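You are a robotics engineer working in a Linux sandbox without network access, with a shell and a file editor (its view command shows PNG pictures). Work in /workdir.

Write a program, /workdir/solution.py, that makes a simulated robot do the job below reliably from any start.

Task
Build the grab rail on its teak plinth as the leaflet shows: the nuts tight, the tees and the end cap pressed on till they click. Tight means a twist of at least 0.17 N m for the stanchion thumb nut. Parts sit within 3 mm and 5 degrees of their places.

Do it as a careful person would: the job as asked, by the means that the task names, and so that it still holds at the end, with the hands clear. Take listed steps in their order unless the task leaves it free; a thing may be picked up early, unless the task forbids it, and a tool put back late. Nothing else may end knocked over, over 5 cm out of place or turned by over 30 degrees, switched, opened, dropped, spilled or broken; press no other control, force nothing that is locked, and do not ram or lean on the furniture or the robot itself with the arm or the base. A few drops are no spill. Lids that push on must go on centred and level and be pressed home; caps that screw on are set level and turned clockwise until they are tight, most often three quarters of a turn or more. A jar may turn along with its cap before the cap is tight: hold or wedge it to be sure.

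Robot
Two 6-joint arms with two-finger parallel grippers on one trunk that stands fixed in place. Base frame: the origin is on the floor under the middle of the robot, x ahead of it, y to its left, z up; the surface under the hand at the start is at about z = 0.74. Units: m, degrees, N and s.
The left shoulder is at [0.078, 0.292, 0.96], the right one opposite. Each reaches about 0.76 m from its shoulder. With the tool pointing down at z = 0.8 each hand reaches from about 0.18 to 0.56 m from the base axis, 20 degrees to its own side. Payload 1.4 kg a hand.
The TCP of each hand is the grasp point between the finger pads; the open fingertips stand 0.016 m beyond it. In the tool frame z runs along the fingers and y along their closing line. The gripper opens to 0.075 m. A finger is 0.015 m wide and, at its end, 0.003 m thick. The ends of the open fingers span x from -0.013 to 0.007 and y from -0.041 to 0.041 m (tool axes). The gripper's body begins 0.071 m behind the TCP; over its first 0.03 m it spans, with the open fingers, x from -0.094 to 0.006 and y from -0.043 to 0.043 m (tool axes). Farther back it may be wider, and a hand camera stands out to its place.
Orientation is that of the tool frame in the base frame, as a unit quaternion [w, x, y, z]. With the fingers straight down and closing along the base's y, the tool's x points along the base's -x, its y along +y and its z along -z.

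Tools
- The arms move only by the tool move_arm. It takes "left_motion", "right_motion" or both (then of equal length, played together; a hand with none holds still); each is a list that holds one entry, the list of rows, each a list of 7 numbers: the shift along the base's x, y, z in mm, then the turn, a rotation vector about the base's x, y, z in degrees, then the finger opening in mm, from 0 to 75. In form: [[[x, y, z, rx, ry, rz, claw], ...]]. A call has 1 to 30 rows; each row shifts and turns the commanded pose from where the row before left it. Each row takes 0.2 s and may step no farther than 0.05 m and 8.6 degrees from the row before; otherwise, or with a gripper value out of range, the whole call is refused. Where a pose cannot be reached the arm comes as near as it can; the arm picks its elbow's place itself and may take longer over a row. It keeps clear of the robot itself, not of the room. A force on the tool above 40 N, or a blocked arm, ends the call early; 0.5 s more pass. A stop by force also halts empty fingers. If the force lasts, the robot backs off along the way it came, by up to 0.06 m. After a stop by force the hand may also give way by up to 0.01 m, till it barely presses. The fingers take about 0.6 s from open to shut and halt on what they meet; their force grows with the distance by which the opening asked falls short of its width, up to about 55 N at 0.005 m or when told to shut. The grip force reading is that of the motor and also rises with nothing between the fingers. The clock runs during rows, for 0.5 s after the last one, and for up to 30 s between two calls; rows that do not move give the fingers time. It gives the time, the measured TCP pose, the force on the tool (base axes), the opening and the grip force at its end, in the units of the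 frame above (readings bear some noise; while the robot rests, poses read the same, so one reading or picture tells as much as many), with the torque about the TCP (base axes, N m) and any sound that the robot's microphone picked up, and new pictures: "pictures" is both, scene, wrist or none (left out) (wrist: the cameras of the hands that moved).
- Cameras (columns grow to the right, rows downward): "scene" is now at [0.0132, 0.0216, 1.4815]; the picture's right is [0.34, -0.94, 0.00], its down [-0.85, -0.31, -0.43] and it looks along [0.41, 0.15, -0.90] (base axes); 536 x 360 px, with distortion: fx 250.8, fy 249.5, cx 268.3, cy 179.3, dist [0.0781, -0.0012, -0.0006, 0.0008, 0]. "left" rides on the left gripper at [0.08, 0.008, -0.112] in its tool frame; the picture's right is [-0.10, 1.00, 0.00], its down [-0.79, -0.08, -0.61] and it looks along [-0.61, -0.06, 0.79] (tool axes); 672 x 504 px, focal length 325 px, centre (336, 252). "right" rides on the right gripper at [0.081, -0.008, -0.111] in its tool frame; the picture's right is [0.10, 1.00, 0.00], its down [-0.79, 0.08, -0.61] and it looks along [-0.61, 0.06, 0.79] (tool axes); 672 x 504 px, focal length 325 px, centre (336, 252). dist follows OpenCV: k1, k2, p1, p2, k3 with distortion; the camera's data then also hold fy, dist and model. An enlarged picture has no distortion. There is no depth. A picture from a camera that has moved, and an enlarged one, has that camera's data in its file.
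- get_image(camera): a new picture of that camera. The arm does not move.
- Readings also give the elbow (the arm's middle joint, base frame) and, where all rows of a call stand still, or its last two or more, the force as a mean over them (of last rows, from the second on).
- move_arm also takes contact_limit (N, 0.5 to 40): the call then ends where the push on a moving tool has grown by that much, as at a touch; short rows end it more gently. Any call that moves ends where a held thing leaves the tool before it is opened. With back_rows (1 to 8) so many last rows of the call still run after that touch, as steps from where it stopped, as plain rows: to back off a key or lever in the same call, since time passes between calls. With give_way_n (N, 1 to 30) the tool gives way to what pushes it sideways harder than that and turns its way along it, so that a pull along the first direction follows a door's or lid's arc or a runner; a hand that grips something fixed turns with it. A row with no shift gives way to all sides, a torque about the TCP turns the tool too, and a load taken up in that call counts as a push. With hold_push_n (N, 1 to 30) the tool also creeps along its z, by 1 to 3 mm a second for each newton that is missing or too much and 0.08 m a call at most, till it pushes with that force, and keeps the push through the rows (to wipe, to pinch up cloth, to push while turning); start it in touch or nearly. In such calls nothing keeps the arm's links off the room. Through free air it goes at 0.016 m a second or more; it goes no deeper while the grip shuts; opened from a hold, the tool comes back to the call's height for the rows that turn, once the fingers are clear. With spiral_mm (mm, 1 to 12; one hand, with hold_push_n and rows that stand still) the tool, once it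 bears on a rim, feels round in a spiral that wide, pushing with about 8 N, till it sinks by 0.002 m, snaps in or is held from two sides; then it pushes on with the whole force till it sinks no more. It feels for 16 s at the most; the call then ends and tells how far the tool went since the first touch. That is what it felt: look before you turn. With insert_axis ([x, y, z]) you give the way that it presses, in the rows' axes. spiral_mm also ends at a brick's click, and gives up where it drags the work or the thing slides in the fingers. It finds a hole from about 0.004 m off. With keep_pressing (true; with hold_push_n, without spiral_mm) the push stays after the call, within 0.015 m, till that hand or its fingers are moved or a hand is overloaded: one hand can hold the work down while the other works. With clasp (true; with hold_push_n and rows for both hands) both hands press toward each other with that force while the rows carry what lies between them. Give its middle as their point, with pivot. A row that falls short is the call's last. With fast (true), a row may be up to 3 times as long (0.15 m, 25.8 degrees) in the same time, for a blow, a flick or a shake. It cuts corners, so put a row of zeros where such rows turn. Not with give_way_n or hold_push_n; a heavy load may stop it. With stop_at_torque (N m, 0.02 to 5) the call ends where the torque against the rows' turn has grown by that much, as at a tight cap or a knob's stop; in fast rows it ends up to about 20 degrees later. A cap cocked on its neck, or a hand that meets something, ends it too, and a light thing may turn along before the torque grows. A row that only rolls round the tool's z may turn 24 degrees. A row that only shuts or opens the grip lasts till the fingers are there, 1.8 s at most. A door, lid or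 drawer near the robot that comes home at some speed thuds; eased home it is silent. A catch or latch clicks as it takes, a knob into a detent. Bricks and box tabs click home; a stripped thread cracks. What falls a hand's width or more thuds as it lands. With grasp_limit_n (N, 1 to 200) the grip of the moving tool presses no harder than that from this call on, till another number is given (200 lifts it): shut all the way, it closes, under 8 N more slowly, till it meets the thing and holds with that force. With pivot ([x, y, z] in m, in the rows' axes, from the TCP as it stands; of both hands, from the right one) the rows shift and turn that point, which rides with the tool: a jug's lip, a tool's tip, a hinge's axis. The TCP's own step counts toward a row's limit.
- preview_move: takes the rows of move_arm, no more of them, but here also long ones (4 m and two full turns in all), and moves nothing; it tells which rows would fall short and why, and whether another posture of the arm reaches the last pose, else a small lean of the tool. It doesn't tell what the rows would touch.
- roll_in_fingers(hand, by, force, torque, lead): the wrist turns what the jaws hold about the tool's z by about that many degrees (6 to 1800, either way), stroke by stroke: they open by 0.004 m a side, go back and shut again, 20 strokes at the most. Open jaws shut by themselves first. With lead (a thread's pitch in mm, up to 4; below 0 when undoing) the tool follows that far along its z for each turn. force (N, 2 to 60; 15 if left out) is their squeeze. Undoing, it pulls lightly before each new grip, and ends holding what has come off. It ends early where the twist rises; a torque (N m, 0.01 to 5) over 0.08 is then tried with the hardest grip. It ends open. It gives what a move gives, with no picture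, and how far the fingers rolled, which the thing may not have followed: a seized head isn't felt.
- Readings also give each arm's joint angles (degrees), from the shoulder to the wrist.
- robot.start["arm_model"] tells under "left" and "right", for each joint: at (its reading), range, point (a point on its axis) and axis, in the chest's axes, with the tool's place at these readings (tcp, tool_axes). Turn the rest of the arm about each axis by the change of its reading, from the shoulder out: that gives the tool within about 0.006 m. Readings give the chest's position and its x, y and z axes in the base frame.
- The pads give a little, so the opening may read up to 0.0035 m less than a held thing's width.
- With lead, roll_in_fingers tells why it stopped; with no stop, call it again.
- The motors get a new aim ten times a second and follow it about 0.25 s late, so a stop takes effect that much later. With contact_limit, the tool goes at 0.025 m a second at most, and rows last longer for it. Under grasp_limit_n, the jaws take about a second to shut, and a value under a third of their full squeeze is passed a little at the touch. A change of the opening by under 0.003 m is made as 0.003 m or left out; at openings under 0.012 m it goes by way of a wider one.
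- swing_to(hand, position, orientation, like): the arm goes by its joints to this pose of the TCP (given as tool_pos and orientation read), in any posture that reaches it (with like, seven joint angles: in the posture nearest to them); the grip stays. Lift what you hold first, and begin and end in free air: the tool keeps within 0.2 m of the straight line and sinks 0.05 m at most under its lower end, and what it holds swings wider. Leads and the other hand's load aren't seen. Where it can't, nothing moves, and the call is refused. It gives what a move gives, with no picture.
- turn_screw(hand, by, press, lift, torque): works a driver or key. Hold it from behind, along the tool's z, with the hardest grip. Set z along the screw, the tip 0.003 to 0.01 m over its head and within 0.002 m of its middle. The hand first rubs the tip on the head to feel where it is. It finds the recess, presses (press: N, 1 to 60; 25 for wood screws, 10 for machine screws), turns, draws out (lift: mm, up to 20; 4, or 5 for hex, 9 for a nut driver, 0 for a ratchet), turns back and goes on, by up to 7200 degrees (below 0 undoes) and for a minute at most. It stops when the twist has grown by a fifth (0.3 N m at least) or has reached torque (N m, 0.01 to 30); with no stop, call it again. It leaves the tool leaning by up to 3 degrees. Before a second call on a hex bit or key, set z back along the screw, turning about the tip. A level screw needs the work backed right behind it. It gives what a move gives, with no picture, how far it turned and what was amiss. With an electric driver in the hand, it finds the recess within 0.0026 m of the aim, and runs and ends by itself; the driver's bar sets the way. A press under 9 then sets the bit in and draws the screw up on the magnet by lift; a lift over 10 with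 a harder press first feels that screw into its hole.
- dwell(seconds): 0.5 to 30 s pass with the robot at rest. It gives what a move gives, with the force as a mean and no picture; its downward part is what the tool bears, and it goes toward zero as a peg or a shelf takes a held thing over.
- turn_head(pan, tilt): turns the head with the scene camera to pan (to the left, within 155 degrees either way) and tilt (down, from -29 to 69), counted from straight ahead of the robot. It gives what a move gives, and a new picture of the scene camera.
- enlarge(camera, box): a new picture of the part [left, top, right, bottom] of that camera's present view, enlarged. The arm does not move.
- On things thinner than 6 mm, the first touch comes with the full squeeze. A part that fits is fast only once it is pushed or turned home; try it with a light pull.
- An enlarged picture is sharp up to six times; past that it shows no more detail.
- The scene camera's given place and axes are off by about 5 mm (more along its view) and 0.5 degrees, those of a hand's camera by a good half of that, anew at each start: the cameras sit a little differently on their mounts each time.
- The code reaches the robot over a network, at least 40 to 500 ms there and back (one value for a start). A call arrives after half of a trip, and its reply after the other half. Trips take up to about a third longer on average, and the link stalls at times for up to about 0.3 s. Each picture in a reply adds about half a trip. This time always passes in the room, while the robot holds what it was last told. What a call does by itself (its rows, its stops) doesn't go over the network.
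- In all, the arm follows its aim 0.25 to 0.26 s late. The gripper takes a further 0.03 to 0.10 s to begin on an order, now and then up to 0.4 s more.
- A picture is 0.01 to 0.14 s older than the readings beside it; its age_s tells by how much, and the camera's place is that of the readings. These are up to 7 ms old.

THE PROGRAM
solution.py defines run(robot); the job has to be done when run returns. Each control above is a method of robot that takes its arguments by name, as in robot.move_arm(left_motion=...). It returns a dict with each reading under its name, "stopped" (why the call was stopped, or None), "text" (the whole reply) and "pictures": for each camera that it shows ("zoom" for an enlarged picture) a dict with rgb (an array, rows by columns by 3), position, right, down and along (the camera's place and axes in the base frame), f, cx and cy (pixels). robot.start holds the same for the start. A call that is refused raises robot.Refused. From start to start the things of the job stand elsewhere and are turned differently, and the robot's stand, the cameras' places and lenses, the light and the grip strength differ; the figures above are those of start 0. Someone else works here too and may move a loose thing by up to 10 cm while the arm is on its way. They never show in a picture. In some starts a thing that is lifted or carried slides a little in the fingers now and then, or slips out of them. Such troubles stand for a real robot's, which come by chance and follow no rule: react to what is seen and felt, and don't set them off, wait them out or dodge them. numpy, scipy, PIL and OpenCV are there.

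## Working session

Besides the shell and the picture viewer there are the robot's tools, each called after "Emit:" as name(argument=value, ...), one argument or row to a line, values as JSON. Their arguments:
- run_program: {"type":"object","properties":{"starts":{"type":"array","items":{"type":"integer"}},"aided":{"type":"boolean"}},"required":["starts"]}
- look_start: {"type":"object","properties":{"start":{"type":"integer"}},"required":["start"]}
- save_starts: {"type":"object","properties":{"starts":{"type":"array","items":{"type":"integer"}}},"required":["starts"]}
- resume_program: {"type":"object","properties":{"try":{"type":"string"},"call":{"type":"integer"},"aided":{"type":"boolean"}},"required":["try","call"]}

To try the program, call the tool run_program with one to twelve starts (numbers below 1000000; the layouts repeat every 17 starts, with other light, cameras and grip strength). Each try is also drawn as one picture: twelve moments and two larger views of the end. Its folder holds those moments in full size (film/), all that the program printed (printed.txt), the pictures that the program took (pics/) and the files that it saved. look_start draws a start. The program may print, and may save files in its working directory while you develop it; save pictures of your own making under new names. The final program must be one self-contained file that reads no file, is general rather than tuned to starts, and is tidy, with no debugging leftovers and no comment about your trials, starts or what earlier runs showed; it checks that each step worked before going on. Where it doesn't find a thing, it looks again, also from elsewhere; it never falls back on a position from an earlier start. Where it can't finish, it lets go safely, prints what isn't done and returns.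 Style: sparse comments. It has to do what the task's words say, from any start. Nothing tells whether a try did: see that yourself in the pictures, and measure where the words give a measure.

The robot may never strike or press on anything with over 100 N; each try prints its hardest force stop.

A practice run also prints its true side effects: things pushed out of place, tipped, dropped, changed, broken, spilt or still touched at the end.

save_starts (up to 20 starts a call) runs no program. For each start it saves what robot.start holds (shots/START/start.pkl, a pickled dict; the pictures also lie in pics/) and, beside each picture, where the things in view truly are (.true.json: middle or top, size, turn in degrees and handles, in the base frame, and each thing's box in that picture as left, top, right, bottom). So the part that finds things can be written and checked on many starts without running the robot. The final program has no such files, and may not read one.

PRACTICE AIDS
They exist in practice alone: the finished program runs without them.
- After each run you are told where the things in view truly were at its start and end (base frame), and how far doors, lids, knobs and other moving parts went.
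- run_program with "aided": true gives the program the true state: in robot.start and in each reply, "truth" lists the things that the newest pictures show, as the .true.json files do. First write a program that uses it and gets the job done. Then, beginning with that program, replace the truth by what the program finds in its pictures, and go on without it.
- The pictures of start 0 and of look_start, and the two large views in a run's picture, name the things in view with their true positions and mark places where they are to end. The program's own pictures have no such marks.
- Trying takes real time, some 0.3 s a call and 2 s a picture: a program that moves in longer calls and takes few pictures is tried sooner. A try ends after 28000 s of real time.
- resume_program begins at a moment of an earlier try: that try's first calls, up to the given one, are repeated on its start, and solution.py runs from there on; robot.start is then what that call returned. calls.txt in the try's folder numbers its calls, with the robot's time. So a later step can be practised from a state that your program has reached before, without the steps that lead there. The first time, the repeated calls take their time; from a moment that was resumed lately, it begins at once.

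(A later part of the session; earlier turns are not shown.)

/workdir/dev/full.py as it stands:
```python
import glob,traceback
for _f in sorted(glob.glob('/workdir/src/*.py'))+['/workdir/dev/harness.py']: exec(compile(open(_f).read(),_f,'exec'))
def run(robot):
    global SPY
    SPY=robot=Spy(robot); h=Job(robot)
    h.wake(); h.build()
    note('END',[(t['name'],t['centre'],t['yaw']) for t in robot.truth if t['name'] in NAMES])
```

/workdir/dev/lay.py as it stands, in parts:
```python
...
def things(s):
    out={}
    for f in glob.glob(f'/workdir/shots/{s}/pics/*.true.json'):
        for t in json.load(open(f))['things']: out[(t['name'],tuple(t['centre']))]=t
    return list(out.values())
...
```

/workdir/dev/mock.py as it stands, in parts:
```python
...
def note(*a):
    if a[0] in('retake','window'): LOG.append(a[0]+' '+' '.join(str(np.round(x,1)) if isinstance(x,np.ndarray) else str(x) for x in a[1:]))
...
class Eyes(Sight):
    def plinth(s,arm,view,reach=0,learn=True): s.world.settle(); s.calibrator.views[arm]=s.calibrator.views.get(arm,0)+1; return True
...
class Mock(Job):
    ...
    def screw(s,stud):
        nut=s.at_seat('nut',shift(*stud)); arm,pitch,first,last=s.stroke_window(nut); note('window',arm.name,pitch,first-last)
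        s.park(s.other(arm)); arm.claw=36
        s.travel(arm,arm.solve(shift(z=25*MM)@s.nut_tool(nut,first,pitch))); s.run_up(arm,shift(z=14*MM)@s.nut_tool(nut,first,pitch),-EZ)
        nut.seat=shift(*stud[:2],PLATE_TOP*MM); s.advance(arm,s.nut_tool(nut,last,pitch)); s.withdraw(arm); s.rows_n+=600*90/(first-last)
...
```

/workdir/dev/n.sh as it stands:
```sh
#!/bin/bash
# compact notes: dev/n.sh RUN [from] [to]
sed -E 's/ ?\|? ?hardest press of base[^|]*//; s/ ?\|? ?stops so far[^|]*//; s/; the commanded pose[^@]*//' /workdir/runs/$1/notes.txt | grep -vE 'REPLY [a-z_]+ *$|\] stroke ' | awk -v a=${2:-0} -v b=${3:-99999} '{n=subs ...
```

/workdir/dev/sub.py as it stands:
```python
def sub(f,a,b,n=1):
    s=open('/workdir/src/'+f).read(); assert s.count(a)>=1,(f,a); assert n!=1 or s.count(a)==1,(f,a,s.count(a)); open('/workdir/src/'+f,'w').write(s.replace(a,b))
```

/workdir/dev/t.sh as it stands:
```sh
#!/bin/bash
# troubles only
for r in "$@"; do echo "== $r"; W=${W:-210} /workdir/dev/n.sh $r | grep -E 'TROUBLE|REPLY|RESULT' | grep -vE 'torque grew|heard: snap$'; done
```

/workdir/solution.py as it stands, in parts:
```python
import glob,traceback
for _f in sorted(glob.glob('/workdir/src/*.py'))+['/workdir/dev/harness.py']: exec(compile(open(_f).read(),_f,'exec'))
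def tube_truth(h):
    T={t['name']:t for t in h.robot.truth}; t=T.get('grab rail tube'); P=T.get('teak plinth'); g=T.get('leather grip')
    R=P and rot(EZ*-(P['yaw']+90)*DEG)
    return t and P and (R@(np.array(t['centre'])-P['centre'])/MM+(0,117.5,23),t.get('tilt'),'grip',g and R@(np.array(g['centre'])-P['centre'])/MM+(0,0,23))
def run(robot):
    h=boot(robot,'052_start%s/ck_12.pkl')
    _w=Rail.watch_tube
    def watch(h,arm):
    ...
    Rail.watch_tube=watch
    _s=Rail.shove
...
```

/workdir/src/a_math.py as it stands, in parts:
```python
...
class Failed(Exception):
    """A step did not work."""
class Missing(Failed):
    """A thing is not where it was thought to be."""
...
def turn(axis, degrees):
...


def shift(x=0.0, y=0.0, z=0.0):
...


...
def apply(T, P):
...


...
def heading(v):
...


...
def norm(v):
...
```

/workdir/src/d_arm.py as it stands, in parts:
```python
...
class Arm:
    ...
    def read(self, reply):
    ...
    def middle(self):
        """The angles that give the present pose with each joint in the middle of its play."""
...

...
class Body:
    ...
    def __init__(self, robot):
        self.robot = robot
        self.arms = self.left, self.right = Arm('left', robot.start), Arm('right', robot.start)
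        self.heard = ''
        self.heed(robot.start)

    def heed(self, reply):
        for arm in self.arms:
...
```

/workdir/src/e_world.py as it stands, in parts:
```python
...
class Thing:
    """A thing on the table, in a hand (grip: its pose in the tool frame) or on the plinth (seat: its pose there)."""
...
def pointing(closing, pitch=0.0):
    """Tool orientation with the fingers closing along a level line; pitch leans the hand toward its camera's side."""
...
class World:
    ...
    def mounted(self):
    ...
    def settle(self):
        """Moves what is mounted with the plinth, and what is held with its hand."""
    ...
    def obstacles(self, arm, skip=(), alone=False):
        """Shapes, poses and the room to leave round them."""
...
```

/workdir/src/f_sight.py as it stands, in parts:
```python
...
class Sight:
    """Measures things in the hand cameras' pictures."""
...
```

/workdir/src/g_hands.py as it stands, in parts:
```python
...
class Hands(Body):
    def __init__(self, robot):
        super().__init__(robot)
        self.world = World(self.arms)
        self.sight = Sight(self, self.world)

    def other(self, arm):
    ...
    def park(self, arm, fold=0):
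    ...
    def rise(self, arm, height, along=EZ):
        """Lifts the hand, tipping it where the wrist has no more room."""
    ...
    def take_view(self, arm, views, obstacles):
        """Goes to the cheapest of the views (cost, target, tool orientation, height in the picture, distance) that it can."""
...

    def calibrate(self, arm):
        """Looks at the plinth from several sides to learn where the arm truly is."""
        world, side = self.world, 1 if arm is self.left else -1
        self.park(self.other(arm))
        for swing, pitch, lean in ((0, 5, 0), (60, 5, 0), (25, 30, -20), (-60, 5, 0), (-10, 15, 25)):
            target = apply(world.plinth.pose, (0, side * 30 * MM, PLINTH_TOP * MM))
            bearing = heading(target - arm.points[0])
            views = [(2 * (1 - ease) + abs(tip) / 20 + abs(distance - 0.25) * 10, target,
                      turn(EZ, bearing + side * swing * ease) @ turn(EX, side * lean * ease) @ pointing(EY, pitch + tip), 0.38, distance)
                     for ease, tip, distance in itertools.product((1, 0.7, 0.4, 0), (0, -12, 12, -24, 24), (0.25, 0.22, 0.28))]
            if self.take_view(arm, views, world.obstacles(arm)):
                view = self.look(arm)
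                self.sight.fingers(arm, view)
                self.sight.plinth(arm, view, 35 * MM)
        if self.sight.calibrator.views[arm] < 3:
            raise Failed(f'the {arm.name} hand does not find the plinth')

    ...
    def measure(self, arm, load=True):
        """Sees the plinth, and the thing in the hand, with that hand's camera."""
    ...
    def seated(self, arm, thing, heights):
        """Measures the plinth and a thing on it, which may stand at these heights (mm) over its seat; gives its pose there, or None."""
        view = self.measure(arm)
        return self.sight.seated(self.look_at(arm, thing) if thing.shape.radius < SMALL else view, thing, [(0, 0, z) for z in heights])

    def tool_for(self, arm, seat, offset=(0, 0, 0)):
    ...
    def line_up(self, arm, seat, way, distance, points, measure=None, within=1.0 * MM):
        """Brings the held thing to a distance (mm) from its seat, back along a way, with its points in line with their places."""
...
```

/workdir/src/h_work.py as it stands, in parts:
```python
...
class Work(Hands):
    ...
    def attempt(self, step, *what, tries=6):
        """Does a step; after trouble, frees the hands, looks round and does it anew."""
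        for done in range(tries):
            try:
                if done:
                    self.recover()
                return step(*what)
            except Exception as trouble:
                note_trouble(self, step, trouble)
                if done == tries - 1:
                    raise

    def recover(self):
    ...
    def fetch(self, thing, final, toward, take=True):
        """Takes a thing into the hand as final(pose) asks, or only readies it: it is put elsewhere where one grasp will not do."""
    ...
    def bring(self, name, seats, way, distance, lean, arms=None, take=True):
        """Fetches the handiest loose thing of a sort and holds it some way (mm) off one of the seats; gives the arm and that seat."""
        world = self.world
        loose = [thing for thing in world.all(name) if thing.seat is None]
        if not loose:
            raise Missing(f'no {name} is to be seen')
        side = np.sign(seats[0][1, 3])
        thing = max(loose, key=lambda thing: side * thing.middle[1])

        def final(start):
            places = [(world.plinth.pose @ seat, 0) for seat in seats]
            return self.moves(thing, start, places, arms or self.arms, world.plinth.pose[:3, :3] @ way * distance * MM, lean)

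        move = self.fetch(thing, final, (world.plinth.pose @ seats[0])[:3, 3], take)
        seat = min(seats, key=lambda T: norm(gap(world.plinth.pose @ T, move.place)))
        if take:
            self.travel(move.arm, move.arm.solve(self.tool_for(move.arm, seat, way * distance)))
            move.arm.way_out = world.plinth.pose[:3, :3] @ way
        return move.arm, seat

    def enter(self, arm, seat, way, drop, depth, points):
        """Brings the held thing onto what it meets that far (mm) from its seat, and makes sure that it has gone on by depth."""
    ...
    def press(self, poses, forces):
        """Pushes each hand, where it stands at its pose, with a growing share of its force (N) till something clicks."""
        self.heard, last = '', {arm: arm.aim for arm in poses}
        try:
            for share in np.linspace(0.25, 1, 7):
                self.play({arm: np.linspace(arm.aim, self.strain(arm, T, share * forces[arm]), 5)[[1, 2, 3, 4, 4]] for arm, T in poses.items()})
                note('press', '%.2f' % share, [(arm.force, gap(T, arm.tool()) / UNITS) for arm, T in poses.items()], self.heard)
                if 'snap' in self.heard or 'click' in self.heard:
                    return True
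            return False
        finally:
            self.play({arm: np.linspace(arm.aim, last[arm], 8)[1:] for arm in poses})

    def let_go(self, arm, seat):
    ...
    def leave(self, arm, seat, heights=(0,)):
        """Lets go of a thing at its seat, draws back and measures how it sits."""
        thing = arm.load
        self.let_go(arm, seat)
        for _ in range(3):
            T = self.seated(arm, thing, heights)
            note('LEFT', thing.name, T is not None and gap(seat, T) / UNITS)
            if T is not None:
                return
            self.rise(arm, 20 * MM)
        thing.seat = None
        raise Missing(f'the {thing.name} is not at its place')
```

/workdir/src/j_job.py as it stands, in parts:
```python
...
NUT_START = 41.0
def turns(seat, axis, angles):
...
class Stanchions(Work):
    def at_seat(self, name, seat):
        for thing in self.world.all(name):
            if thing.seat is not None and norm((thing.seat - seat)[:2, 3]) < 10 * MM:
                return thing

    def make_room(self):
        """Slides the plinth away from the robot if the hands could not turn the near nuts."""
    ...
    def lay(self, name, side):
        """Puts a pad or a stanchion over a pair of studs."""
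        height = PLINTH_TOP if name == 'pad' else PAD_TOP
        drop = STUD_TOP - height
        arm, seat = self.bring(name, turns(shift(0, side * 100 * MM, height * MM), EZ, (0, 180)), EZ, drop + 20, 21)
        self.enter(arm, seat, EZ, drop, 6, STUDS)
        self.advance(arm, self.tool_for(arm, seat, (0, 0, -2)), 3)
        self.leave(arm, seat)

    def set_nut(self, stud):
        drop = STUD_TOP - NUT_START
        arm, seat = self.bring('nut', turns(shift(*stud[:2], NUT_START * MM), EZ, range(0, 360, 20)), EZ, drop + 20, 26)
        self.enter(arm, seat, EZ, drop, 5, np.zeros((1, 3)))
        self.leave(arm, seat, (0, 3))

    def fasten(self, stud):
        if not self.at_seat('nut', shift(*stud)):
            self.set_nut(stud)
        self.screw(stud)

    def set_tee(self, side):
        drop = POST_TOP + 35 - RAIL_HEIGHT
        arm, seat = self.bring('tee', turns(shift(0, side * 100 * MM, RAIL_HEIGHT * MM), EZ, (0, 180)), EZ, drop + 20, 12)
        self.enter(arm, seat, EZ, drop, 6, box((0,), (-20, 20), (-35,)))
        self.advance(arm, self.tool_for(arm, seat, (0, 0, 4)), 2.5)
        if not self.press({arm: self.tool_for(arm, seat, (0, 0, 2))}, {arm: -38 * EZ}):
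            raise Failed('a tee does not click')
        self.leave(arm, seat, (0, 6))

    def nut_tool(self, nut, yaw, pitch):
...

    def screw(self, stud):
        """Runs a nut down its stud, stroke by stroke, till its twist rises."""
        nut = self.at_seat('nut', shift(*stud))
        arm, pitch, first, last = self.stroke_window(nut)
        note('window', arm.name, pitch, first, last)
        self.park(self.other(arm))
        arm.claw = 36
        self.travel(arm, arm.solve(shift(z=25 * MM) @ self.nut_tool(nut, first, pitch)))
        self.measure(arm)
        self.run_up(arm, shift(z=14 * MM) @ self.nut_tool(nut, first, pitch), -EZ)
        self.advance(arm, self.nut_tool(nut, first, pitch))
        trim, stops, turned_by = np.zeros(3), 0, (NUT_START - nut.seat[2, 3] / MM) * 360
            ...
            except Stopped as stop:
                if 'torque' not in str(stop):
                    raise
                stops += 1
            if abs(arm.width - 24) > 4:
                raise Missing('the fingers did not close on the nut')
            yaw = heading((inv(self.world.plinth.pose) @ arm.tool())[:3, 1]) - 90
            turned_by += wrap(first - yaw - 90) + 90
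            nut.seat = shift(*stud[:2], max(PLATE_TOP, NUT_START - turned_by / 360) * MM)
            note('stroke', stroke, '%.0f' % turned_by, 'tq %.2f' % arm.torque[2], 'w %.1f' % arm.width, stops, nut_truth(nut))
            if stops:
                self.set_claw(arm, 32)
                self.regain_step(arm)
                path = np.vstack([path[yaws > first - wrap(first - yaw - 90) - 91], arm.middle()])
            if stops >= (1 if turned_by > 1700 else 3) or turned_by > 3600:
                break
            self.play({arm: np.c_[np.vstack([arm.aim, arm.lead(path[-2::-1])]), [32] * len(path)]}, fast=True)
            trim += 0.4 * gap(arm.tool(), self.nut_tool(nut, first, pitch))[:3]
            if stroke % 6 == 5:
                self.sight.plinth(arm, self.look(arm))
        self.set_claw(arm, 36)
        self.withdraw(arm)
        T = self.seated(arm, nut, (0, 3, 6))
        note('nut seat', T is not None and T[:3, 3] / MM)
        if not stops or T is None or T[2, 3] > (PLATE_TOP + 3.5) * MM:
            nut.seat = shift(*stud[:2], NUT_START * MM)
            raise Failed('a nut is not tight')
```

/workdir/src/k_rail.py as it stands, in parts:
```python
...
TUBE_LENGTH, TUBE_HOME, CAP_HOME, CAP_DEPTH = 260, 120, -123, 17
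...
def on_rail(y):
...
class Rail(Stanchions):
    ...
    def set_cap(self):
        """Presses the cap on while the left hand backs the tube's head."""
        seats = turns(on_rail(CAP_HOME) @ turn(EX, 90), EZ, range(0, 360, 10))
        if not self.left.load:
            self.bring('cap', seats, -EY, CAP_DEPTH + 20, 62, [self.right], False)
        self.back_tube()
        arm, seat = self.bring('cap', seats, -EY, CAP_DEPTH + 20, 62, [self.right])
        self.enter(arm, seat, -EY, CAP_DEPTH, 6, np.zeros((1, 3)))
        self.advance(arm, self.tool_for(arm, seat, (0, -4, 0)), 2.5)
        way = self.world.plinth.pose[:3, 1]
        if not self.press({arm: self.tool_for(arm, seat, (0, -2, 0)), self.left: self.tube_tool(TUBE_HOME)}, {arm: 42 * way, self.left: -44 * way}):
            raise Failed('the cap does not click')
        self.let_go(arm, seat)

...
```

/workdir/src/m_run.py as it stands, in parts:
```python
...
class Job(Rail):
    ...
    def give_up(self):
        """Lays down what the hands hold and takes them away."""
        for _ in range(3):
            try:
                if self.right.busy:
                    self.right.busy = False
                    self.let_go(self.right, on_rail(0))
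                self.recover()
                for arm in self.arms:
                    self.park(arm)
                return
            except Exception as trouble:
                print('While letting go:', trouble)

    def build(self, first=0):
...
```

```bash
cd /workdir && cp -r src bak/src_10 && cat > /tmp/e1.py <<'EOF'
exec(open('/workdir/dev/sub.py').read())
sub('g_hands.py','''    def calibrate(self, arm):
        """Looks at the plinth from several sides to learn where the arm truly is."""
        world, side = self.world, 1 if arm is self.left else -1
        self.park(self.other(arm))
        for swing, pitch, lean in ((0, 5, 0), (60, 5, 0), (25, 30, -20), (-60, 5, 0), (-10, 15, 25)):
            target = apply(world.plinth.pose, (0, side * 30 * MM, PLINTH_TOP * MM))
            bearing = heading(target - arm.points[0])
            views = [(2 * (1 - ease) + abs(tip) / 20 + abs(distance - 0.25) * 10, target,
                      turn(EZ, bearing + side * swing * ease) @ turn(EX, side * lean * ease) @ pointing(EY, pitch + tip), 0.38, distance)
                     for ease, tip, distance in itertools.product((1, 0.7, 0.4, 0), (0, -12, 12, -24, 24), (0.25, 0.22, 0.28))]
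            if self.take_view(arm, views, world.obstacles(arm)):
''','''    def overlook(self, arm, target, swing=0, pitch=5, lean=0):
        """Turns a hand's camera on a point from a quarter of a metre off, with the hand swung, pitched and leant about so far."""
        self.park(self.other(arm))
        bearing = heading(target - arm.points[0])
        views = [(2 * (1 - ease) + abs(tip) / 20 + abs(distance - 0.25) * 10, target,
                  turn(EZ, bearing + swing * ease) @ turn(EX, lean * ease) @ pointing(EY, pitch + tip), 0.38, distance)
                 for ease, tip, distance in itertools.product((1, 0.7, 0.4, 0), (0, -12, 12, -24, 24), (0.25, 0.22, 0.28))]
        return self.take_view(arm, views, self.world.obstacles(arm))

    def calibrate(self, arm):
        """Looks at the plinth from several sides to learn where the arm truly is."""
        side = 1 if arm is self.left else -1
        for swing, pitch, lean in ((0, 5, 0), (60, 5, 0), (25, 30, -20), (-60, 5, 0), (-10, 15, 25)):
            if self.overlook(arm, apply(self.world.plinth.pose, (0, side * 30 * MM, PLINTH_TOP * MM)), side * swing, pitch, side * lean):
''')
sub('g_hands.py','''        self.sight = Sight(self, self.world)
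''','''        self.sight, self.retrying = Sight(self, self.world), False
''')
sub('h_work.py','''            try:
                if done:
                    self.recover()
''','''            self.retrying = done > 0
            try:
                if done:
                    self.recover()
''')
sub('h_work.py','''        self.heard, last = '', {arm: arm.aim for arm in poses}
''','''        last = {arm: arm.aim for arm in poses}
''')
sub('h_work.py','''        self.measure(arm)
        for _ in range(5):
            self.line_up(''','''        self.heard = ''
        self.measure(arm)
        for _ in range(5):
            self.line_up(''')
sub('h_work.py','''            if T is not None:
                return
            self.rise(arm, 20 * MM)
        thing.seat = None
        raise Missing(f'the {thing.name} is not at its place')
''','''            if T is not None:
                return thing
            self.rise(arm, 20 * MM)
        thing.seat = None
        raise Missing(f'the {thing.name} is not at its place')

    def adopt(self, name, seat, heights=(0,)):
        """After trouble, looks whether a thing has got to its seat all the same; gives that thing, or None."""
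        world, arm = self.world, self.left if seat[1, 3] > 0 else self.right
        thing, arm.claw = Thing(name, world.plinth.pose @ seat), 75
        if not self.retrying or not self.overlook(arm, thing.middle):
            return None
        others = [other for other in world.things if other.name != name or other.seat is not None or norm(other.middle - thing.middle) > 25 * MM]
        everything, world.things, thing.seat = world.things, others, seat
        try:
            T = self.seated(arm, thing, heights)
        finally:
            world.things = everything
        note('ADOPT', name, T is not None and gap(seat, T) / UNITS)
        if T is not None:
            world.things, thing.seat = others + [thing], shift(z=(T - seat)[2, 3] * (len(heights) > 1)) @ seat
            return thing
''')
sub('j_job.py','''    def at_seat(self, name, seat):
        for thing in self.world.all(name):
            if thing.seat is not None and norm((thing.seat - seat)[:2, 3]) < 10 * MM:
                return thing

''','')
sub('j_job.py','''        drop = STUD_TOP - height
        arm, seat = self.bring(name, turns(shift(0, side * 100 * MM, height * MM), EZ, (0, 180)), EZ, drop + 20, 21)
''','''        drop, seat = STUD_TOP - height, shift(0, side * 100 * MM, height * MM)
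        if self.adopt(name, seat):
            return
        arm, seat = self.bring(name, turns(seat, EZ, (0, 180)), EZ, drop + 20, 21)
''')
sub('j_job.py','''    def set_nut(self, stud):
        drop = STUD_TOP - NUT_START
        arm, seat = self.bring('nut', turns(shift(*stud[:2], NUT_START * MM), EZ, range(0, 360, 20)), EZ, drop + 20, 26)
        self.enter(arm, seat, EZ, drop, 5, np.zeros((1, 3)))
        self.leave(arm, seat, (0, 3))

    def fasten(self, stud):
        if not self.at_seat('nut', shift(*stud)):
            self.set_nut(stud)
        self.screw(stud)
''','''    def set_nut(self, seat):
        drop = STUD_TOP - NUT_START
        arm, seat = self.bring('nut', turns(seat, EZ, range(0, 360, 20)), EZ, drop + 20, 26)
        self.enter(arm, seat, EZ, drop, 5, np.zeros((1, 3)))
        return self.leave(arm, seat, (0, 3))

    def fasten(self, stud):
        seat = shift(*stud[:2], NUT_START * MM)
        nut = self.adopt('nut', seat, (0, 3, -3, -6)) or self.set_nut(seat)
        try:
            self.screw(nut)
        except Exception:
            self.world.things.remove(nut)
            raise
''')
sub('j_job.py','''        self.leave(arm, seat, (0, 6))
''','''        self.let_go(arm, seat)
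        self.measure(arm)
''')
sub('j_job.py','''    def screw(self, stud):
        """Runs a nut down its stud, stroke by stroke, till its twist rises."""
        nut = self.at_seat('nut', shift(*stud))
''','''    def screw(self, nut):
        """Runs a nut down its stud, stroke by stroke, till its twist rises."""
''')
sub('j_job.py','''nut.seat = shift(*stud[:2], max(PLATE_TOP, NUT_START - turned_by / 360) * MM)''','''nut.seat = shift(*nut.seat[:2, 3], max(PLATE_TOP, NUT_START - turned_by / 360) * MM)''')
sub('j_job.py','''            nut.seat = shift(*stud[:2], NUT_START * MM)
            raise Failed('a nut is not tight')''','''            raise Failed('a nut is not tight')''')
EOF
python3 /tmp/e1.py; cat dev/sub.py; cat dev/mk.sh; grep -n "at_seat\|set_nut\|screw" dev/mock.py
```

```text
def sub(f,a,b,n=1):
    s=open('/workdir/src/'+f).read(); assert s.count(a)>=1,(f,a); assert n!=1 or s.count(a)==1,(f,a,s.count(a)); open('/workdir/src/'+f,'w').write(s.replace(a,b))
#!/bin/bash
cd /workdir; export OMP_NUM_THREADS=1; (python3 dev/mock.py "$@" 0 1 2 3 4 5 6 7 8 > /tmp/m1.txt 2>&1 & python3 dev/mock.py "$@" 9 10 11 12 13 14 15 16 > /tmp/m2.txt 2>&1; wait); cat /tmp/m1.txt /tmp/m2.txt | grep -v 'is built' | sed -E 's/RELAY //g; s/\. +/ /g; s/\.\]/]/g; s/ corner.*//' | paste -sd' ' | sed 's/LAYOUT/\n/g' | cut -c1-260
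50:    def screw(s,stud):
51:        nut=s.at_seat('nut',shift(*stud)); arm,pitch,first,last=s.stroke_window(nut); note('window',arm.name,pitch,first-last)
```

```bash
cd /workdir && cat > /tmp/e2.py <<'EOF'
exec(open('/workdir/dev/sub.py').read())
sub('h_work.py','''        others = [other for other in world.things if other.name != name or other.seat is not None or norm(other.middle - thing.middle) > 25 * MM]
        everything, world.things, thing.seat = world.things, others, seat
        try:
            T = self.seated(arm, thing, heights)
        finally:
            world.things = everything
        note('ADOPT', name, T is not None and gap(seat, T) / UNITS)
        if T is not None:
            world.things, thing.seat = others + [thing], shift(z=(T - seat)[2, 3] * (len(heights) > 1)) @ seat
            return thing
''','''        near = [other for other in world.all(name) if norm(other.middle - thing.middle) < 25 * MM]
        world.things, thing.seat = [other for other in world.things if other not in near], seat
        T = self.seated(arm, thing, heights)
        note('ADOPT', name, T is not None and gap(seat, T) / UNITS)
        if T is None:
            world.things += [other for other in near if other.seat is None]
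            return None
        thing.seat = shift(z=(T - seat)[2, 3] * (len(heights) > 1)) @ seat
        world.things.append(thing)
        world.settle()
        return thing
''')
sub('h_work.py','''        side = np.sign(seats[0][1, 3])
        thing = max(loose, key=lambda thing: side * thing.middle[1])
''','''        side, goal = np.sign(seats[0][1, 3]), (world.plinth.pose @ seats[0])[:3, 3]
        thing = max(loose, key=lambda thing: side * thing.middle[1] + (norm(thing.middle - goal) < 50 * MM))
''')
sub('h_work.py','''self.fetch(thing, final, (world.plinth.pose @ seats[0])[:3, 3], take)''','''self.fetch(thing, final, goal, take)''')
sub('j_job.py','''        drop = POST_TOP + 35 - RAIL_HEIGHT
        arm, seat = self.bring('tee', turns(shift(0, side * 100 * MM, RAIL_HEIGHT * MM), EZ, (0, 180)), EZ, drop + 20, 12)
''','''        drop, seat = POST_TOP + 35 - RAIL_HEIGHT, shift(0, side * 100 * MM, RAIL_HEIGHT * MM)
        if any(thing.name == 'tee' and thing.seat[1, 3] * side > 0 for thing in self.world.mounted()):
            return
        if tee := self.adopt('tee', seat, (0, 4, 8, 12, 16)):
            tee.seat = seat if (tee.seat - seat)[2, 3] < 1.5 * MM else None
            if tee.seat is not None:
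                return
        arm, seat = self.bring('tee', turns(seat, EZ, (0, 180)), EZ, drop + 20, 12)
''')
sub('j_job.py','''        self.let_go(arm, seat)
        self.measure(arm)
''','''        self.let_go(arm, seat)
''')
sub('k_rail.py','''        seats = turns(on_rail(CAP_HOME) @ turn(EX, 90), EZ, range(0, 360, 10))
''','''        if any(thing.name == 'cap' for thing in self.world.mounted()):
            return
        seats = turns(on_rail(CAP_HOME) @ turn(EX, 90), EZ, range(0, 360, 10))
''')
sub('m_run.py','''        for _ in range(3):
            try:
                if self.right.busy:
                    self.right.busy = False
                    self.let_go(self.right, on_rail(0))
                self.recover()
                for arm in self.arms:
                    self.park(arm)
                return
            except Exception as trouble:
                print('While letting go:', trouble)
''','''        for step, *what in [(self.free_grip,)] * self.right.busy + [(self.recover,)] * 2 + [(self.park, arm) for arm in self.arms]:
            try:
                step(*what)
            except Exception as trouble:
                print('While letting go:', trouble)
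''')
EOF
python3 /tmp/e2.py; sed -i "s/def screw(s,stud):/def screw(s,nut):/; s/nut=s.at_seat('nut',shift(\*stud)); arm,pitch/arm,pitch/" dev/mock.py; sed -n 25,70p dev/mock.py; cat >> dev/harness.py <<'EOF'
_restore8=restore
def restore(path,robot):
    h=_restore8(path,robot); h.__dict__.setdefault('retrying',False); return h
EOF
```

```text
    def play(s,aims,**o):
        for arm,rows in aims.items():
            if arm.room(rows[:,:6]).min()<-1: print('   LIMIT',arm.name,traceback.extract_stack()[-3].name,traceback.extract_stack()[-2].name)
            arm.q=rows[-1,:6].copy(); arm.aim=arm.q.copy(); arm.in_step=True
            if rows.shape[1]>6: arm.claw=rows[-1,6]
            if arm.claw>0: arm.width=arm.claw
        s.rows_n+=max(map(len,aims.values()))+3
    def regain_step(s,arm): arm.in_step=True
    def look(s,*a): return type('V',(),dict(pose=FLAT))()
    def set_claw(s,arm,opening,squeeze=200):
        arm.claw=opening; f=sys._getframe(1).f_locals
        arm.width=opening or (f['best'].width if 'best' in f else f['grasp'].width if 'grasp' in f else 6)
    def survey(s):
        for a in s.arms: s.park(a)
        s.plinth_from_head=s.world.plinth.middle
    def inspect(s): s.park(s.right)
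    def press(s,*a):
        for arm,T in a[0].items(): assert not np.isnan(s.strain(arm,T,a[1][arm])).any()
        return True
    def pick(s,arm,thing,grasp):
        T=thing.pose@grasp.tool
        LOG.append('pick %s %s lean %.0f q %s'%(thing.name,arm.name,math.degrees(math.acos(min(1,-T[2,2]))),np.round(arm.solve(T)/DEG)))
        super().pick(arm,thing,grasp)
    def put_down(s,arm,place):
        LOG.append('RELAY %s %s'%(arm.load.name,np.round(place[:3,3]/MM))); super().put_down(arm,place)
    def screw(s,nut):
        arm,pitch,first,last=s.stroke_window(nut); note('window',arm.name,pitch,first-last)
        s.park(s.other(arm)); arm.claw=36
        s.travel(arm,arm.solve(shift(z=25*MM)@s.nut_tool(nut,first,pitch))); s.run_up(arm,shift(z=14*MM)@s.nut_tool(nut,first,pitch),-EZ)
        nut.seat=shift(*stud[:2],PLATE_TOP*MM); s.advance(arm,s.nut_tool(nut,last,pitch)); s.withdraw(arm); s.rows_n+=600*90/(first-last)
    def shove(s,y): return super().shove(max(y,TUBE_HOME))
    def leave_tube(s): LOG.append('RELAY let go at %.0f'%s.tube_place()); super().leave_tube()
    def start_tube(s): super().start_tube(); LOG.append('RELAY tube y %.0f x %.1f q6 %.0f room %.0f'%(inv(s.left.load.grip)[1,3]/MM,s.left.load.grip[0,1],s.left.q[5]/DEG,s.left.room(s.left.q)))
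    def drag(s,goals):
        w=s.world; super().drag(goals)
        push=apply(goals[0],PLINTH.points)[:,0].max()-apply(w.one('rest').pose,REST.points)[:,0].min()
        for n in('rest','tube','grip'): w.one(n).pose[0,3]+=max(0,push)
    def attempt(s,step,*what,tries=6): return super().attempt(step,*what,tries=1)
    def give_up(s): s.failed=True
def mock(k,seed=0):
    h=offline(k); h.__class__=Mock; h.sight.__class__=Eyes; w=h.world; R=np.random.default_rng(seed*100+k)
    things,w.corner,cl=pickle.load(open(f'/workdir/worlds/{k}.pkl','rb')); w.things=[Thing(*t) for t in things]; w.clutter=[Shape([Solid(c)]) for c in cl]
    for a in h.arms:
        a.calibration[:]=0
        if seed: a.calibration[:6]=R.normal(size=6)*1.6*DEG
    return h
```

```bash
cd /workdir && sed -i "s/nut.seat=shift(\*stud\[:2\],PLATE_TOP\*MM)/nut.seat=shift(*nut.seat[:2,3],PLATE_TOP*MM)/" dev/mock.py && dev/mk.sh && cp dev/full.py solution.py
```

```text
 0 [345 135]    cpu 20 s, 995 s of rows; tee [373 137 800]; tee [450 -85 755]; tee [452 -96 777]; tube y -111 x 1.0 q6 -94 room 24; let go at 272; let go at 129; let go at 120 
 1 [354 27]    TROUBLE fasten Missing no nut is to be seen @ fasten>set_nut>bring 160 Stopped at nut 4: no nut is to be seen Not done: nut 4, the left tee, the right tee, the grip and the tube, the end cap, centring the grip    cpu 6 s, 526 s of rows;  
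 2 [250 110]    cpu 17 s, 1207 s of rows; tee [378 436 755]; tee [371 437 777]; tee [ 478 -145 777]; tube y -110 x 1.0 q6 -89 room 29; let go at 298; let go at 120 
 3 [330 88]    cpu 29 s, 961 s of rows; tee [520 303 775]; tee [ 547 -207 755]; tee [ 545 -197 775]; tube y -110 x 1.0 q6 -93 room 25; let go at 265; let go at 120 
 4 [240 115]    cpu 29 s, 1212 s of rows; tee [386 410 755]; tee [295 414 775]; tee [420 -86 775]; tube y -111 x 1.0 q6 -90 room 28; let go at 272; let go at 120 
 5 [419 148]    cpu 26 s, 952 s of rows; nut [420 414 740]; nut [570 -61 740]; tee [453 445 755]; tee [446 150 800]; tee [ 465 -103 755]; tee [ 478 -111 777]; grip [ 370 -111 756]; tube y -111 x 1.0 q6 -96 room 22; let go at 288; let go at 168; let go at 120 
 6 [289 63]    cpu 21 s, 1231 s of rows; tee [360 353 755]; tee [319 360 777]; tee [ 450 -106 755]; tee [445 -97 775]; tube y -111 x 1.0 q6 -78 room 40; let go at 320; let go at 160; let go at 120 
 7 [429 29]    cpu 13 s, 875 s of rows; nut [ 520 -187 740]; tee [520 338 775]; tee [ 520 -212 775]; tube y -108 x 1.0 q6 -94 room 24; let go at 256; let go at 120 
 8 [318 82]    cpu 21 s, 987 s of rows; tee [420 385 775]; tee [ 326 -170 777]; tube y -111 x 1.0 q6 -84 room 31; let go at 280; let go at 138; let go at 120 
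 9 [257 72]    cpu 22 s, 1194 s of rows; tee [399 361 777]; tee [ 445 -195 775]; tube y -111 x 1.0 q6 -80 room 38; let go at 298; let go at 138; let go at 120 
 10 [391 131]    cpu 11 s, 865 s of rows; tee [599 344 777]; tee [ 426 -129 777]; tube y -110 x 1.0 q6 -96 room 22; let go at 265; let go at 120 
 11 [217 117]    cpu 24 s, 1284 s of rows; tee [402 432 777]; tube y -110 x 1.0 q6 -90 room 24; let go at 265; let go at 120 
 12 [382 49]    cpu 16 s, 873 s of rows; nut [420 289 740]; tee [471 322 777]; tee [ 520 -161 775]; tube y -109 x 1.0 q6 -82 room 36; let go at 256; let go at 120 
 13 [237 88]    cpu 23 s, 1279 s of rows; tee [294 380 777]; tee [ 370 -152 775]; tube y -111 x 1.0 q6 -84 room 32; let go at 272; let go at 128; let go at 120 
 14 [355 139]    cpu 15 s, 1013 s of rows; tee [461 408 755]; tee [419 419 777]; tee [ 411 -117 755]; tee [ 420 -113 775]; tube y -111 x 1.0 q6 -93 room 25; let go at 265; let go at 120 
 15 [409 135]    cpu 15 s, 918 s of rows; nut [570 434 740]; tee [593 374 755]; tee [595 434 775]; tee [ 370 -116 775]; tube y -109 x 1.0 q6 -94 room 23; let go at 256; let go at 120 
 16 [322 -28]    cpu 60 s, 1002 s of rows; tee [420 280 775]; tee [ 451 -300 777]; tube y -109 x 1.0 q6 -65 room 44; let go at 312; let go at 208; let go at 128; let go at 120
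```

Emit:
run_program(
  starts=[109,104,118,108],
  aided=true,
)

```text
start 109: the program ran to its end; ended at 1519 s after 659 calls; force stops 0; side effects: wj rail is still touched; picture: runs/062_start109/film.png
truly, at the start (base frame, m): teak plinth middle [0.429, 0.027, 0.763], turned -97.0 degrees; stanchion pad middle [0.453, 0.221, 0.744], turned -91.0 degrees; rail stanchion middle [0.41, 0.319, 0.773], turned 124.0 degrees; stanchion pad middle [0.528, -0.174, 0.744], turned -98.0 degrees; rail stanchion middle [0.438, -0.248, 0.773], turned -89.0 degrees; leather grip middle [0.622, 0.028, 0.769], turned 179.0 degrees; grab rail tube middle [0.564, 0.037, 0.764], turned 179.0 degrees; tee fitting middle [0.531, 0.332, 0.755], turned -27.0 degrees; tee fitting middle [0.584, -0.27, 0.755], turned -152.0 degrees; stanchion thumb nut middle [0.596, 0.245, 0.747], turned 30.0 degrees; stanchion thumb nut middle [0.646, 0.255, 0.747], turned 72.0 degrees; stanchion thumb nut middle [0.759, -0.186, 0.747], turned 155.0 degrees; stanchion thumb nut middle [0.458, -0.302, 0.747], turned 110.0 degrees; rail end cap middle [0.654, -0.191, 0.753], turned -56.0 degrees; teal vinyl pleat middle [0.39, -0.418, 0.756], turned 0.0 degrees; blue vinyl bolster middle [0.475, -0.418, 0.759], turned 0.0 degrees
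truly, at the end (base frame, m): teak plinth middle [0.428, 0.027, 0.763], turned -97.0 degrees; stanchion pad middle [0.44, 0.126, 0.767], turned -97.0 degrees; rail stanchion middle [0.44, 0.127, 0.804], turned 83.0 degrees; stanchion pad middle [0.417, -0.073, 0.767], turned -97.0 degrees; rail stanchion middle [0.415, -0.072, 0.804], turned -97.0 degrees; leather grip middle [0.623, 0.027, 0.769], turned 179.0 degrees; grab rail tube middle [0.348, 0.301, 1.141], turned -15.0 degrees; tee fitting middle [0.44, 0.127, 0.842], turned 81.0 degrees; tee fitting middle [0.415, -0.072, 0.842], turned 83.0 degrees; stanchion thumb nut middle [0.391, 0.132, 0.782], turned 13.0 degrees; stanchion thumb nut middle [0.49, 0.12, 0.782], turned 34.0 degrees; stanchion thumb nut middle [0.366, -0.066, 0.782], turned 125.0 degrees; rail end cap middle [0.654, -0.191, 0.753], turned -56.0 degrees; teal vinyl pleat middle [0.39, -0.418, 0.756], turned 0.0 degrees; blue vinyl bolster middle [0.475, -0.418, 0.759], turned 0.0 degrees
Stopped at the grip and the tube: matmul: Input operand 1 has a mismatch in its core dimension 0, with gufunc signature (n?,k),(k,m?)->(n?,m?) (size 0 is different from 4). Not done: the grip and the tube, the end cap, centring the grip
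While letting go: matmul: Input operand 1 has a mismatch in its core dimension 0, with gufunc signature (n?,k),(k,m?)->(n?,m?) (size 0 is different from 4)
While letting go: matmul: Input operand 1 has a mismatch in its core dimension 0, with gufunc signature (n?,k),(k,m?)->(n?,m?) (size 0 is different from 4)

start 104: the program ran to its end; ended at 1224 s after 694 calls; force stops 0; side effects: none; picture: runs/062_start104/film.png
truly, at the start (base frame, m): teak plinth middle [0.254, 0.108, 0.763], turned -84.0 degrees; stanchion pad middle [0.236, 0.356, 0.744], turned 94.0 degrees; rail stanchion middle [0.284, 0.441, 0.773], turned -65.0 degrees; stanchion pad middle [0.228, -0.099, 0.744], turned -79.0 degrees; rail stanchion middle [0.295, -0.17, 0.773], turned -86.0 degrees; leather grip middle [0.443, 0.108, 0.769], turned -179.0 degrees; grab rail tube middle [0.385, 0.115, 0.764], turned -179.0 degrees; tee fitting middle [0.4, 0.464, 0.755], turned 129.0 degrees; tee fitting middle [0.461, -0.212, 0.755], turned -176.0 degrees; stanchion thumb nut middle [0.45, 0.341, 0.747], turned -135.0 degrees; stanchion thumb nut middle [0.421, 0.395, 0.747], turned 21.0 degrees; stanchion thumb nut middle [0.419, -0.063, 0.747], turned 32.0 degrees; stanchion thumb nut middle [0.504, -0.123, 0.747], turned -24.0 degrees; rail end cap middle [0.333, -0.082, 0.753], turned 12.0 degrees; tube rest middle [0.414, 0.108, 0.755], turned -89.0 degrees; grab rail leaflet middle [0.616, 0.179, 0.873], turned -99.0 degrees
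truly, at the end (base frame, m): teak plinth middle [0.297, 0.108, 0.763], turned -87.0 degrees; stanchion pad middle [0.293, 0.208, 0.767], turned 93.0 degrees; rail stanchion middle [0.292, 0.208, 0.804], turned -87.0 degrees; stanchion pad middle [0.302, 0.009, 0.767], turned -87.0 degrees; rail stanchion middle [0.301, 0.009, 0.804], turned -87.0 degrees; leather grip middle [0.446, 0.109, 0.769], turned -178.0 degrees; grab rail tube middle [0.388, 0.115, 0.764], turned -178.0 degrees; tee fitting middle [0.4, 0.464, 0.755], turned 129.0 degrees; tee fitting middle [0.461, -0.212, 0.755], turned -176.0 degrees; stanchion thumb nut middle [0.242, 0.205, 0.782], turned -126.0 degrees; stanchion thumb nut middle [0.342, 0.211, 0.782], turned -30.0 degrees; stanchion thumb nut middle [0.352, 0.011, 0.782], turned 44.0 degrees; stanchion thumb nut middle [0.245, 0.007, 0.788], turned -161.0 degrees; rail end cap middle [0.333, -0.082, 0.753], turned 12.0 degrees; white vinyl pleat middle [0.36, -0.318, 0.756], turned 0.0 degrees; blue vinyl bolster middle [0.275, -0.318, 0.759], turned 0.0 degrees
Stopped at nut 4: no nut is to be seen. Not done: nut 4, the left tee, the right tee, the grip and the tube, the end cap, centring the grip

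start 118: the program ran to its end; ended at 1273 s after 622 calls; force stops 0; side effects: none; picture: runs/062_start118/film.png
truly, at the start (base frame, m): teak plinth middle [0.323, -0.028, 0.763], turned -87.0 degrees; stanchion pad middle [0.371, 0.158, 0.744], turned -89.0 degrees; rail stanchion middle [0.335, 0.242, 0.773], turned 119.0 degrees; stanchion pad middle [0.32, -0.232, 0.744], turned -90.0 degrees; rail stanchion middle [0.31, -0.314, 0.773], turned -65.0 degrees; leather grip middle [0.518, -0.042, 0.769], turned 172.0 degrees; grab rail tube middle [0.462, -0.026, 0.764], turned 172.0 degrees; tee fitting middle [0.445, 0.294, 0.755], turned -80.0 degrees; tee fitting middle [0.443, -0.321, 0.755], turned -171.0 degrees; stanchion thumb nut middle [0.578, 0.273, 0.747], turned -146.0 degrees; stanchion thumb nut middle [0.524, 0.249, 0.747], turned 156.0 degrees; stanchion thumb nut middle [0.505, -0.209, 0.747], turned 81.0 degrees; stanchion thumb nut middle [0.624, -0.325, 0.747], turned -62.0 degrees; rail end cap middle [0.42, -0.209, 0.753], turned 177.0 degrees; tube rest middle [0.489, -0.038, 0.755], turned -98.0 degrees; blue vinyl bolster middle [0.375, -0.468, 0.759], turned 0.0 degrees
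truly, at the end (base frame, m): teak plinth middle [0.321, -0.028, 0.763], turned -87.0 degrees; stanchion pad middle [0.315, 0.071, 0.767], turned -87.0 degrees; rail stanchion middle [0.314, 0.072, 0.804], turned 93.0 degrees; stanchion pad middle [0.326, -0.127, 0.767], turned -87.0 degrees; rail stanchion middle [0.326, -0.127, 0.804], turned -87.0 degrees; leather grip middle [0.518, -0.042, 0.769], turned 172.0 degrees; grab rail tube middle [0.462, -0.026, 0.764], turned 172.0 degrees; tee fitting middle [0.314, 0.072, 0.842], turned -87.0 degrees; tee fitting middle [0.443, -0.321, 0.755], turned -171.0 degrees; stanchion thumb nut middle [0.365, 0.075, 0.782], turned 147.0 degrees; stanchion thumb nut middle [0.265, 0.069, 0.782], turned 65.0 degrees; stanchion thumb nut middle [0.276, -0.131, 0.782], turned -48.0 degrees; stanchion thumb nut middle [0.376, -0.125, 0.782], turned -51.0 degrees; rail end cap middle [0.42, -0.209, 0.753], turned 177.0 degrees; blue vinyl bolster middle [0.375, -0.468, 0.759], turned 0.0 degrees; teal vinyl pleat middle [0.29, -0.468, 0.756], turned 0.0 degrees
Stopped at the right tee: the tee is not where it was. Not done: the right tee, the grip and the tube, the end cap, centring the grip

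start 108: the program ran to its end; ended at 1217 s after 681 calls; force stops 0; side effects: none; picture: runs/062_start108/film.png
truly, at the start (base frame, m): teak plinth middle [0.287, 0.066, 0.763], turned -84.0 degrees; stanchion pad middle [0.28, 0.275, 0.744], turned -90.0 degrees; rail stanchion middle [0.297, 0.379, 0.773], turned -148.0 degrees; stanchion pad middle [0.305, -0.129, 0.744], turned -92.0 degrees; rail stanchion middle [0.267, -0.195, 0.773], turned -84.0 degrees; leather grip middle [0.48, 0.115, 0.769], turned 176.0 degrees; grab rail tube middle [0.423, 0.127, 0.764], turned 176.0 degrees; tee fitting middle [0.401, 0.329, 0.755], turned 171.0 degrees; tee fitting middle [0.474, -0.068, 0.755], turned 102.0 degrees; stanchion thumb nut middle [0.479, 0.296, 0.747], turned -76.0 degrees; stanchion thumb nut middle [0.478, 0.36, 0.747], turned -72.0 degrees; stanchion thumb nut middle [0.545, -0.257, 0.747], turned 93.0 degrees; stanchion thumb nut middle [0.46, -0.159, 0.747], turned 19.0 degrees; rail end cap middle [0.496, -0.233, 0.753], turned 10.0 degrees; blue vinyl bolster middle [0.325, -0.368, 0.759], turned 0.0 degrees; teal vinyl pleat middle [0.24, -0.368, 0.756], turned 0.0 degrees
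truly, at the end (base frame, m): teak plinth middle [0.298, 0.064, 0.763], turned -89.0 degrees; stanchion pad middle [0.296, 0.164, 0.767], turned -89.0 degrees; rail stanchion middle [0.296, 0.164, 0.804], turned 91.0 degrees; stanchion pad middle [0.3, -0.035, 0.767], turned -89.0 degrees; rail stanchion middle [0.3, -0.036, 0.804], turned -89.0 degrees; leather grip middle [0.48, 0.115, 0.769], turned 176.0 degrees; grab rail tube middle [0.423, 0.127, 0.764], turned 176.0 degrees; tee fitting middle [0.401, 0.329, 0.755], turned 171.0 degrees; tee fitting middle [0.474, -0.068, 0.755], turned 102.0 degrees; stanchion thumb nut middle [0.247, 0.164, 0.782], turned -166.0 degrees; stanchion thumb nut middle [0.347, 0.165, 0.782], turned -121.0 degrees; stanchion thumb nut middle [0.35, -0.035, 0.782], turned 125.0 degrees; stanchion thumb nut middle [0.25, -0.036, 0.782], turned 69.0 degrees; rail end cap middle [0.496, -0.233, 0.753], turned 10.0 degrees; blue vinyl bolster middle [0.325, -0.368, 0.759], turned 0.0 degrees; teal vinyl pleat middle [0.24, -0.368, 0.756], turned 0.0 degrees
Stopped at the left tee: no way to take the tee to its place. Not done: the left tee, the right tee, the grip and the tube, the end cap, centring the grip
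```

```bash
cd /workdir; W=230 dev/t.sh 062_start109 062_start104 062_start118 062_start108
```

```text
== 062_start109
[480 1180s] REPLY move_arm heard: snap @ 
[520 1267s] REPLY move_arm heard: snap @ 
[559 1350s] TROUBLE hold_grip Failed the right arm cannot reach @ hold_grip>bring_grip>bring>fetch>pick>advance>lines 
[574 1381s] TROUBLE hold_grip Failed the right arm cannot reach @ hold_grip>bring_grip>bring>fetch>pick>advance>lines 
[589 1412s] TROUBLE hold_grip Failed the right arm cannot reach @ hold_grip>bring_grip>bring>fetch>pick>advance>lines 
[591 1416s] TROUBLE thread_tube Failed the right arm cannot reach @ thread_tube>attempt>hold_grip>bring_grip>bring>fetch>pick>advance>lines 
[605 1439s] TROUBLE thread_tube ValueError matmul: Input operand 1 has a mismatch in its core dimension 0, with gufunc signature (n?,k),(k,m?)->(n?,m?) (size 0 is different from 4) @ recover>recover>put_away 138
[614 1451s] TROUBLE thread_tube ValueError matmul: Input operand 1 has a mismatch in its core dimension 0, with gufunc signature (n?,k),(k,m?)->(n?,m?) (size 0 is different from 4) @ recover>recover>put_away 138
[623 1463s] TROUBLE thread_tube ValueError matmul: Input operand 1 has a mismatch in its core dimension 0, with gufunc signature (n?,k),(k,m?)->(n?,m?) (size 0 is different from 4) @ recover>recover>put_away 138
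[632 1475s] TROUBLE thread_tube ValueError matmul: Input operand 1 has a mismatch in its core dimension 0, with gufunc signature (n?,k),(k,m?)->(n?,m?) (size 0 is different from 4) @ recover>recover>put_away 138
[641 1486s] TROUBLE thread_tube ValueError matmul: Input operand 1 has a mismatch in its core dimension 0, with gufunc signature (n?,k),(k,m?)->(n?,m?) (size 0 is different from 4) @ recover>recover>put_away 138
== 062_start104
[95 162s] TROUBLE lay Failed no way to take the pad to its place @ lay>bring>fetch>plan 
[110 190s] TROUBLE lay Failed no way to take the pad to its place @ lay>bring>fetch>plan 
[422 775s] REPLY move_arm heard: thud | stopped in row 8 (right hand): the held thing left the tool@ 
[422 775s] TROUBLE fasten Stopped stopped in row 8 (right hand): the held thing left the tool@ fasten>set_nut>bring>travel>follow>play 
[537 999s] TROUBLE fasten Missing the nut is not at its place @ fasten>set_nut>leave 
[561 1033s] TROUBLE fasten Missing no nut is to be seen @ fasten>set_nut>bring 
[584 1067s] TROUBLE fasten Missing no nut is to be seen @ fasten>set_nut>bring 
[607 1100s] TROUBLE fasten Missing no nut is to be seen @ fasten>set_nut>bring 
[630 1134s] TROUBLE fasten Missing no nut is to be seen @ fasten>set_nut>bring 
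[653 1168s] TROUBLE fasten Missing no nut is to be seen @ fasten>set_nut>bring 
== 062_start118
[486 1052s] REPLY move_arm heard: snap @ 
[499 1080s] TROUBLE set_tee Failed the fingers do not get round the tee @ set_tee>bring>fetch>pick 
[524 1122s] TROUBLE set_tee Failed the fingers do not get round the tee @ set_tee>bring>fetch>pick 
[546 1160s] TROUBLE set_tee Failed the fingers do not get round the tee @ set_tee>bring>fetch>pick 
[562 1185s] TROUBLE set_tee Missing the tee is not where it was @ set_tee>bring>fetch>approach 
[586 1225s] TROUBLE set_tee Failed the fingers do not get round the tee @ set_tee>bring>fetch>pick 
[602 1250s] TROUBLE set_tee Missing the tee is not where it was @ set_tee>bring>fetch>approach 
== 062_start108
[581 1056s] TROUBLE set_tee Failed no way to take the tee to its place @ set_tee>bring>fetch>plan 
[597 1086s] TROUBLE set_tee Failed no way to take the tee to its place @ set_tee>bring>fetch>plan 
[613 1117s] TROUBLE set_tee Failed no way to take the tee to its place @ set_tee>bring>fetch>plan 
[629 1139s] TROUBLE set_tee Failed no way to take the tee to its place @ set_tee>bring>fetch>plan 
[645 1170s] TROUBLE set_tee Failed no way to take the tee to its place @ set_tee>bring>fetch>plan 
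[661 1199s] TROUBLE set_tee Failed no way to take the tee to its place @ set_tee>bring>fetch>plan 
```

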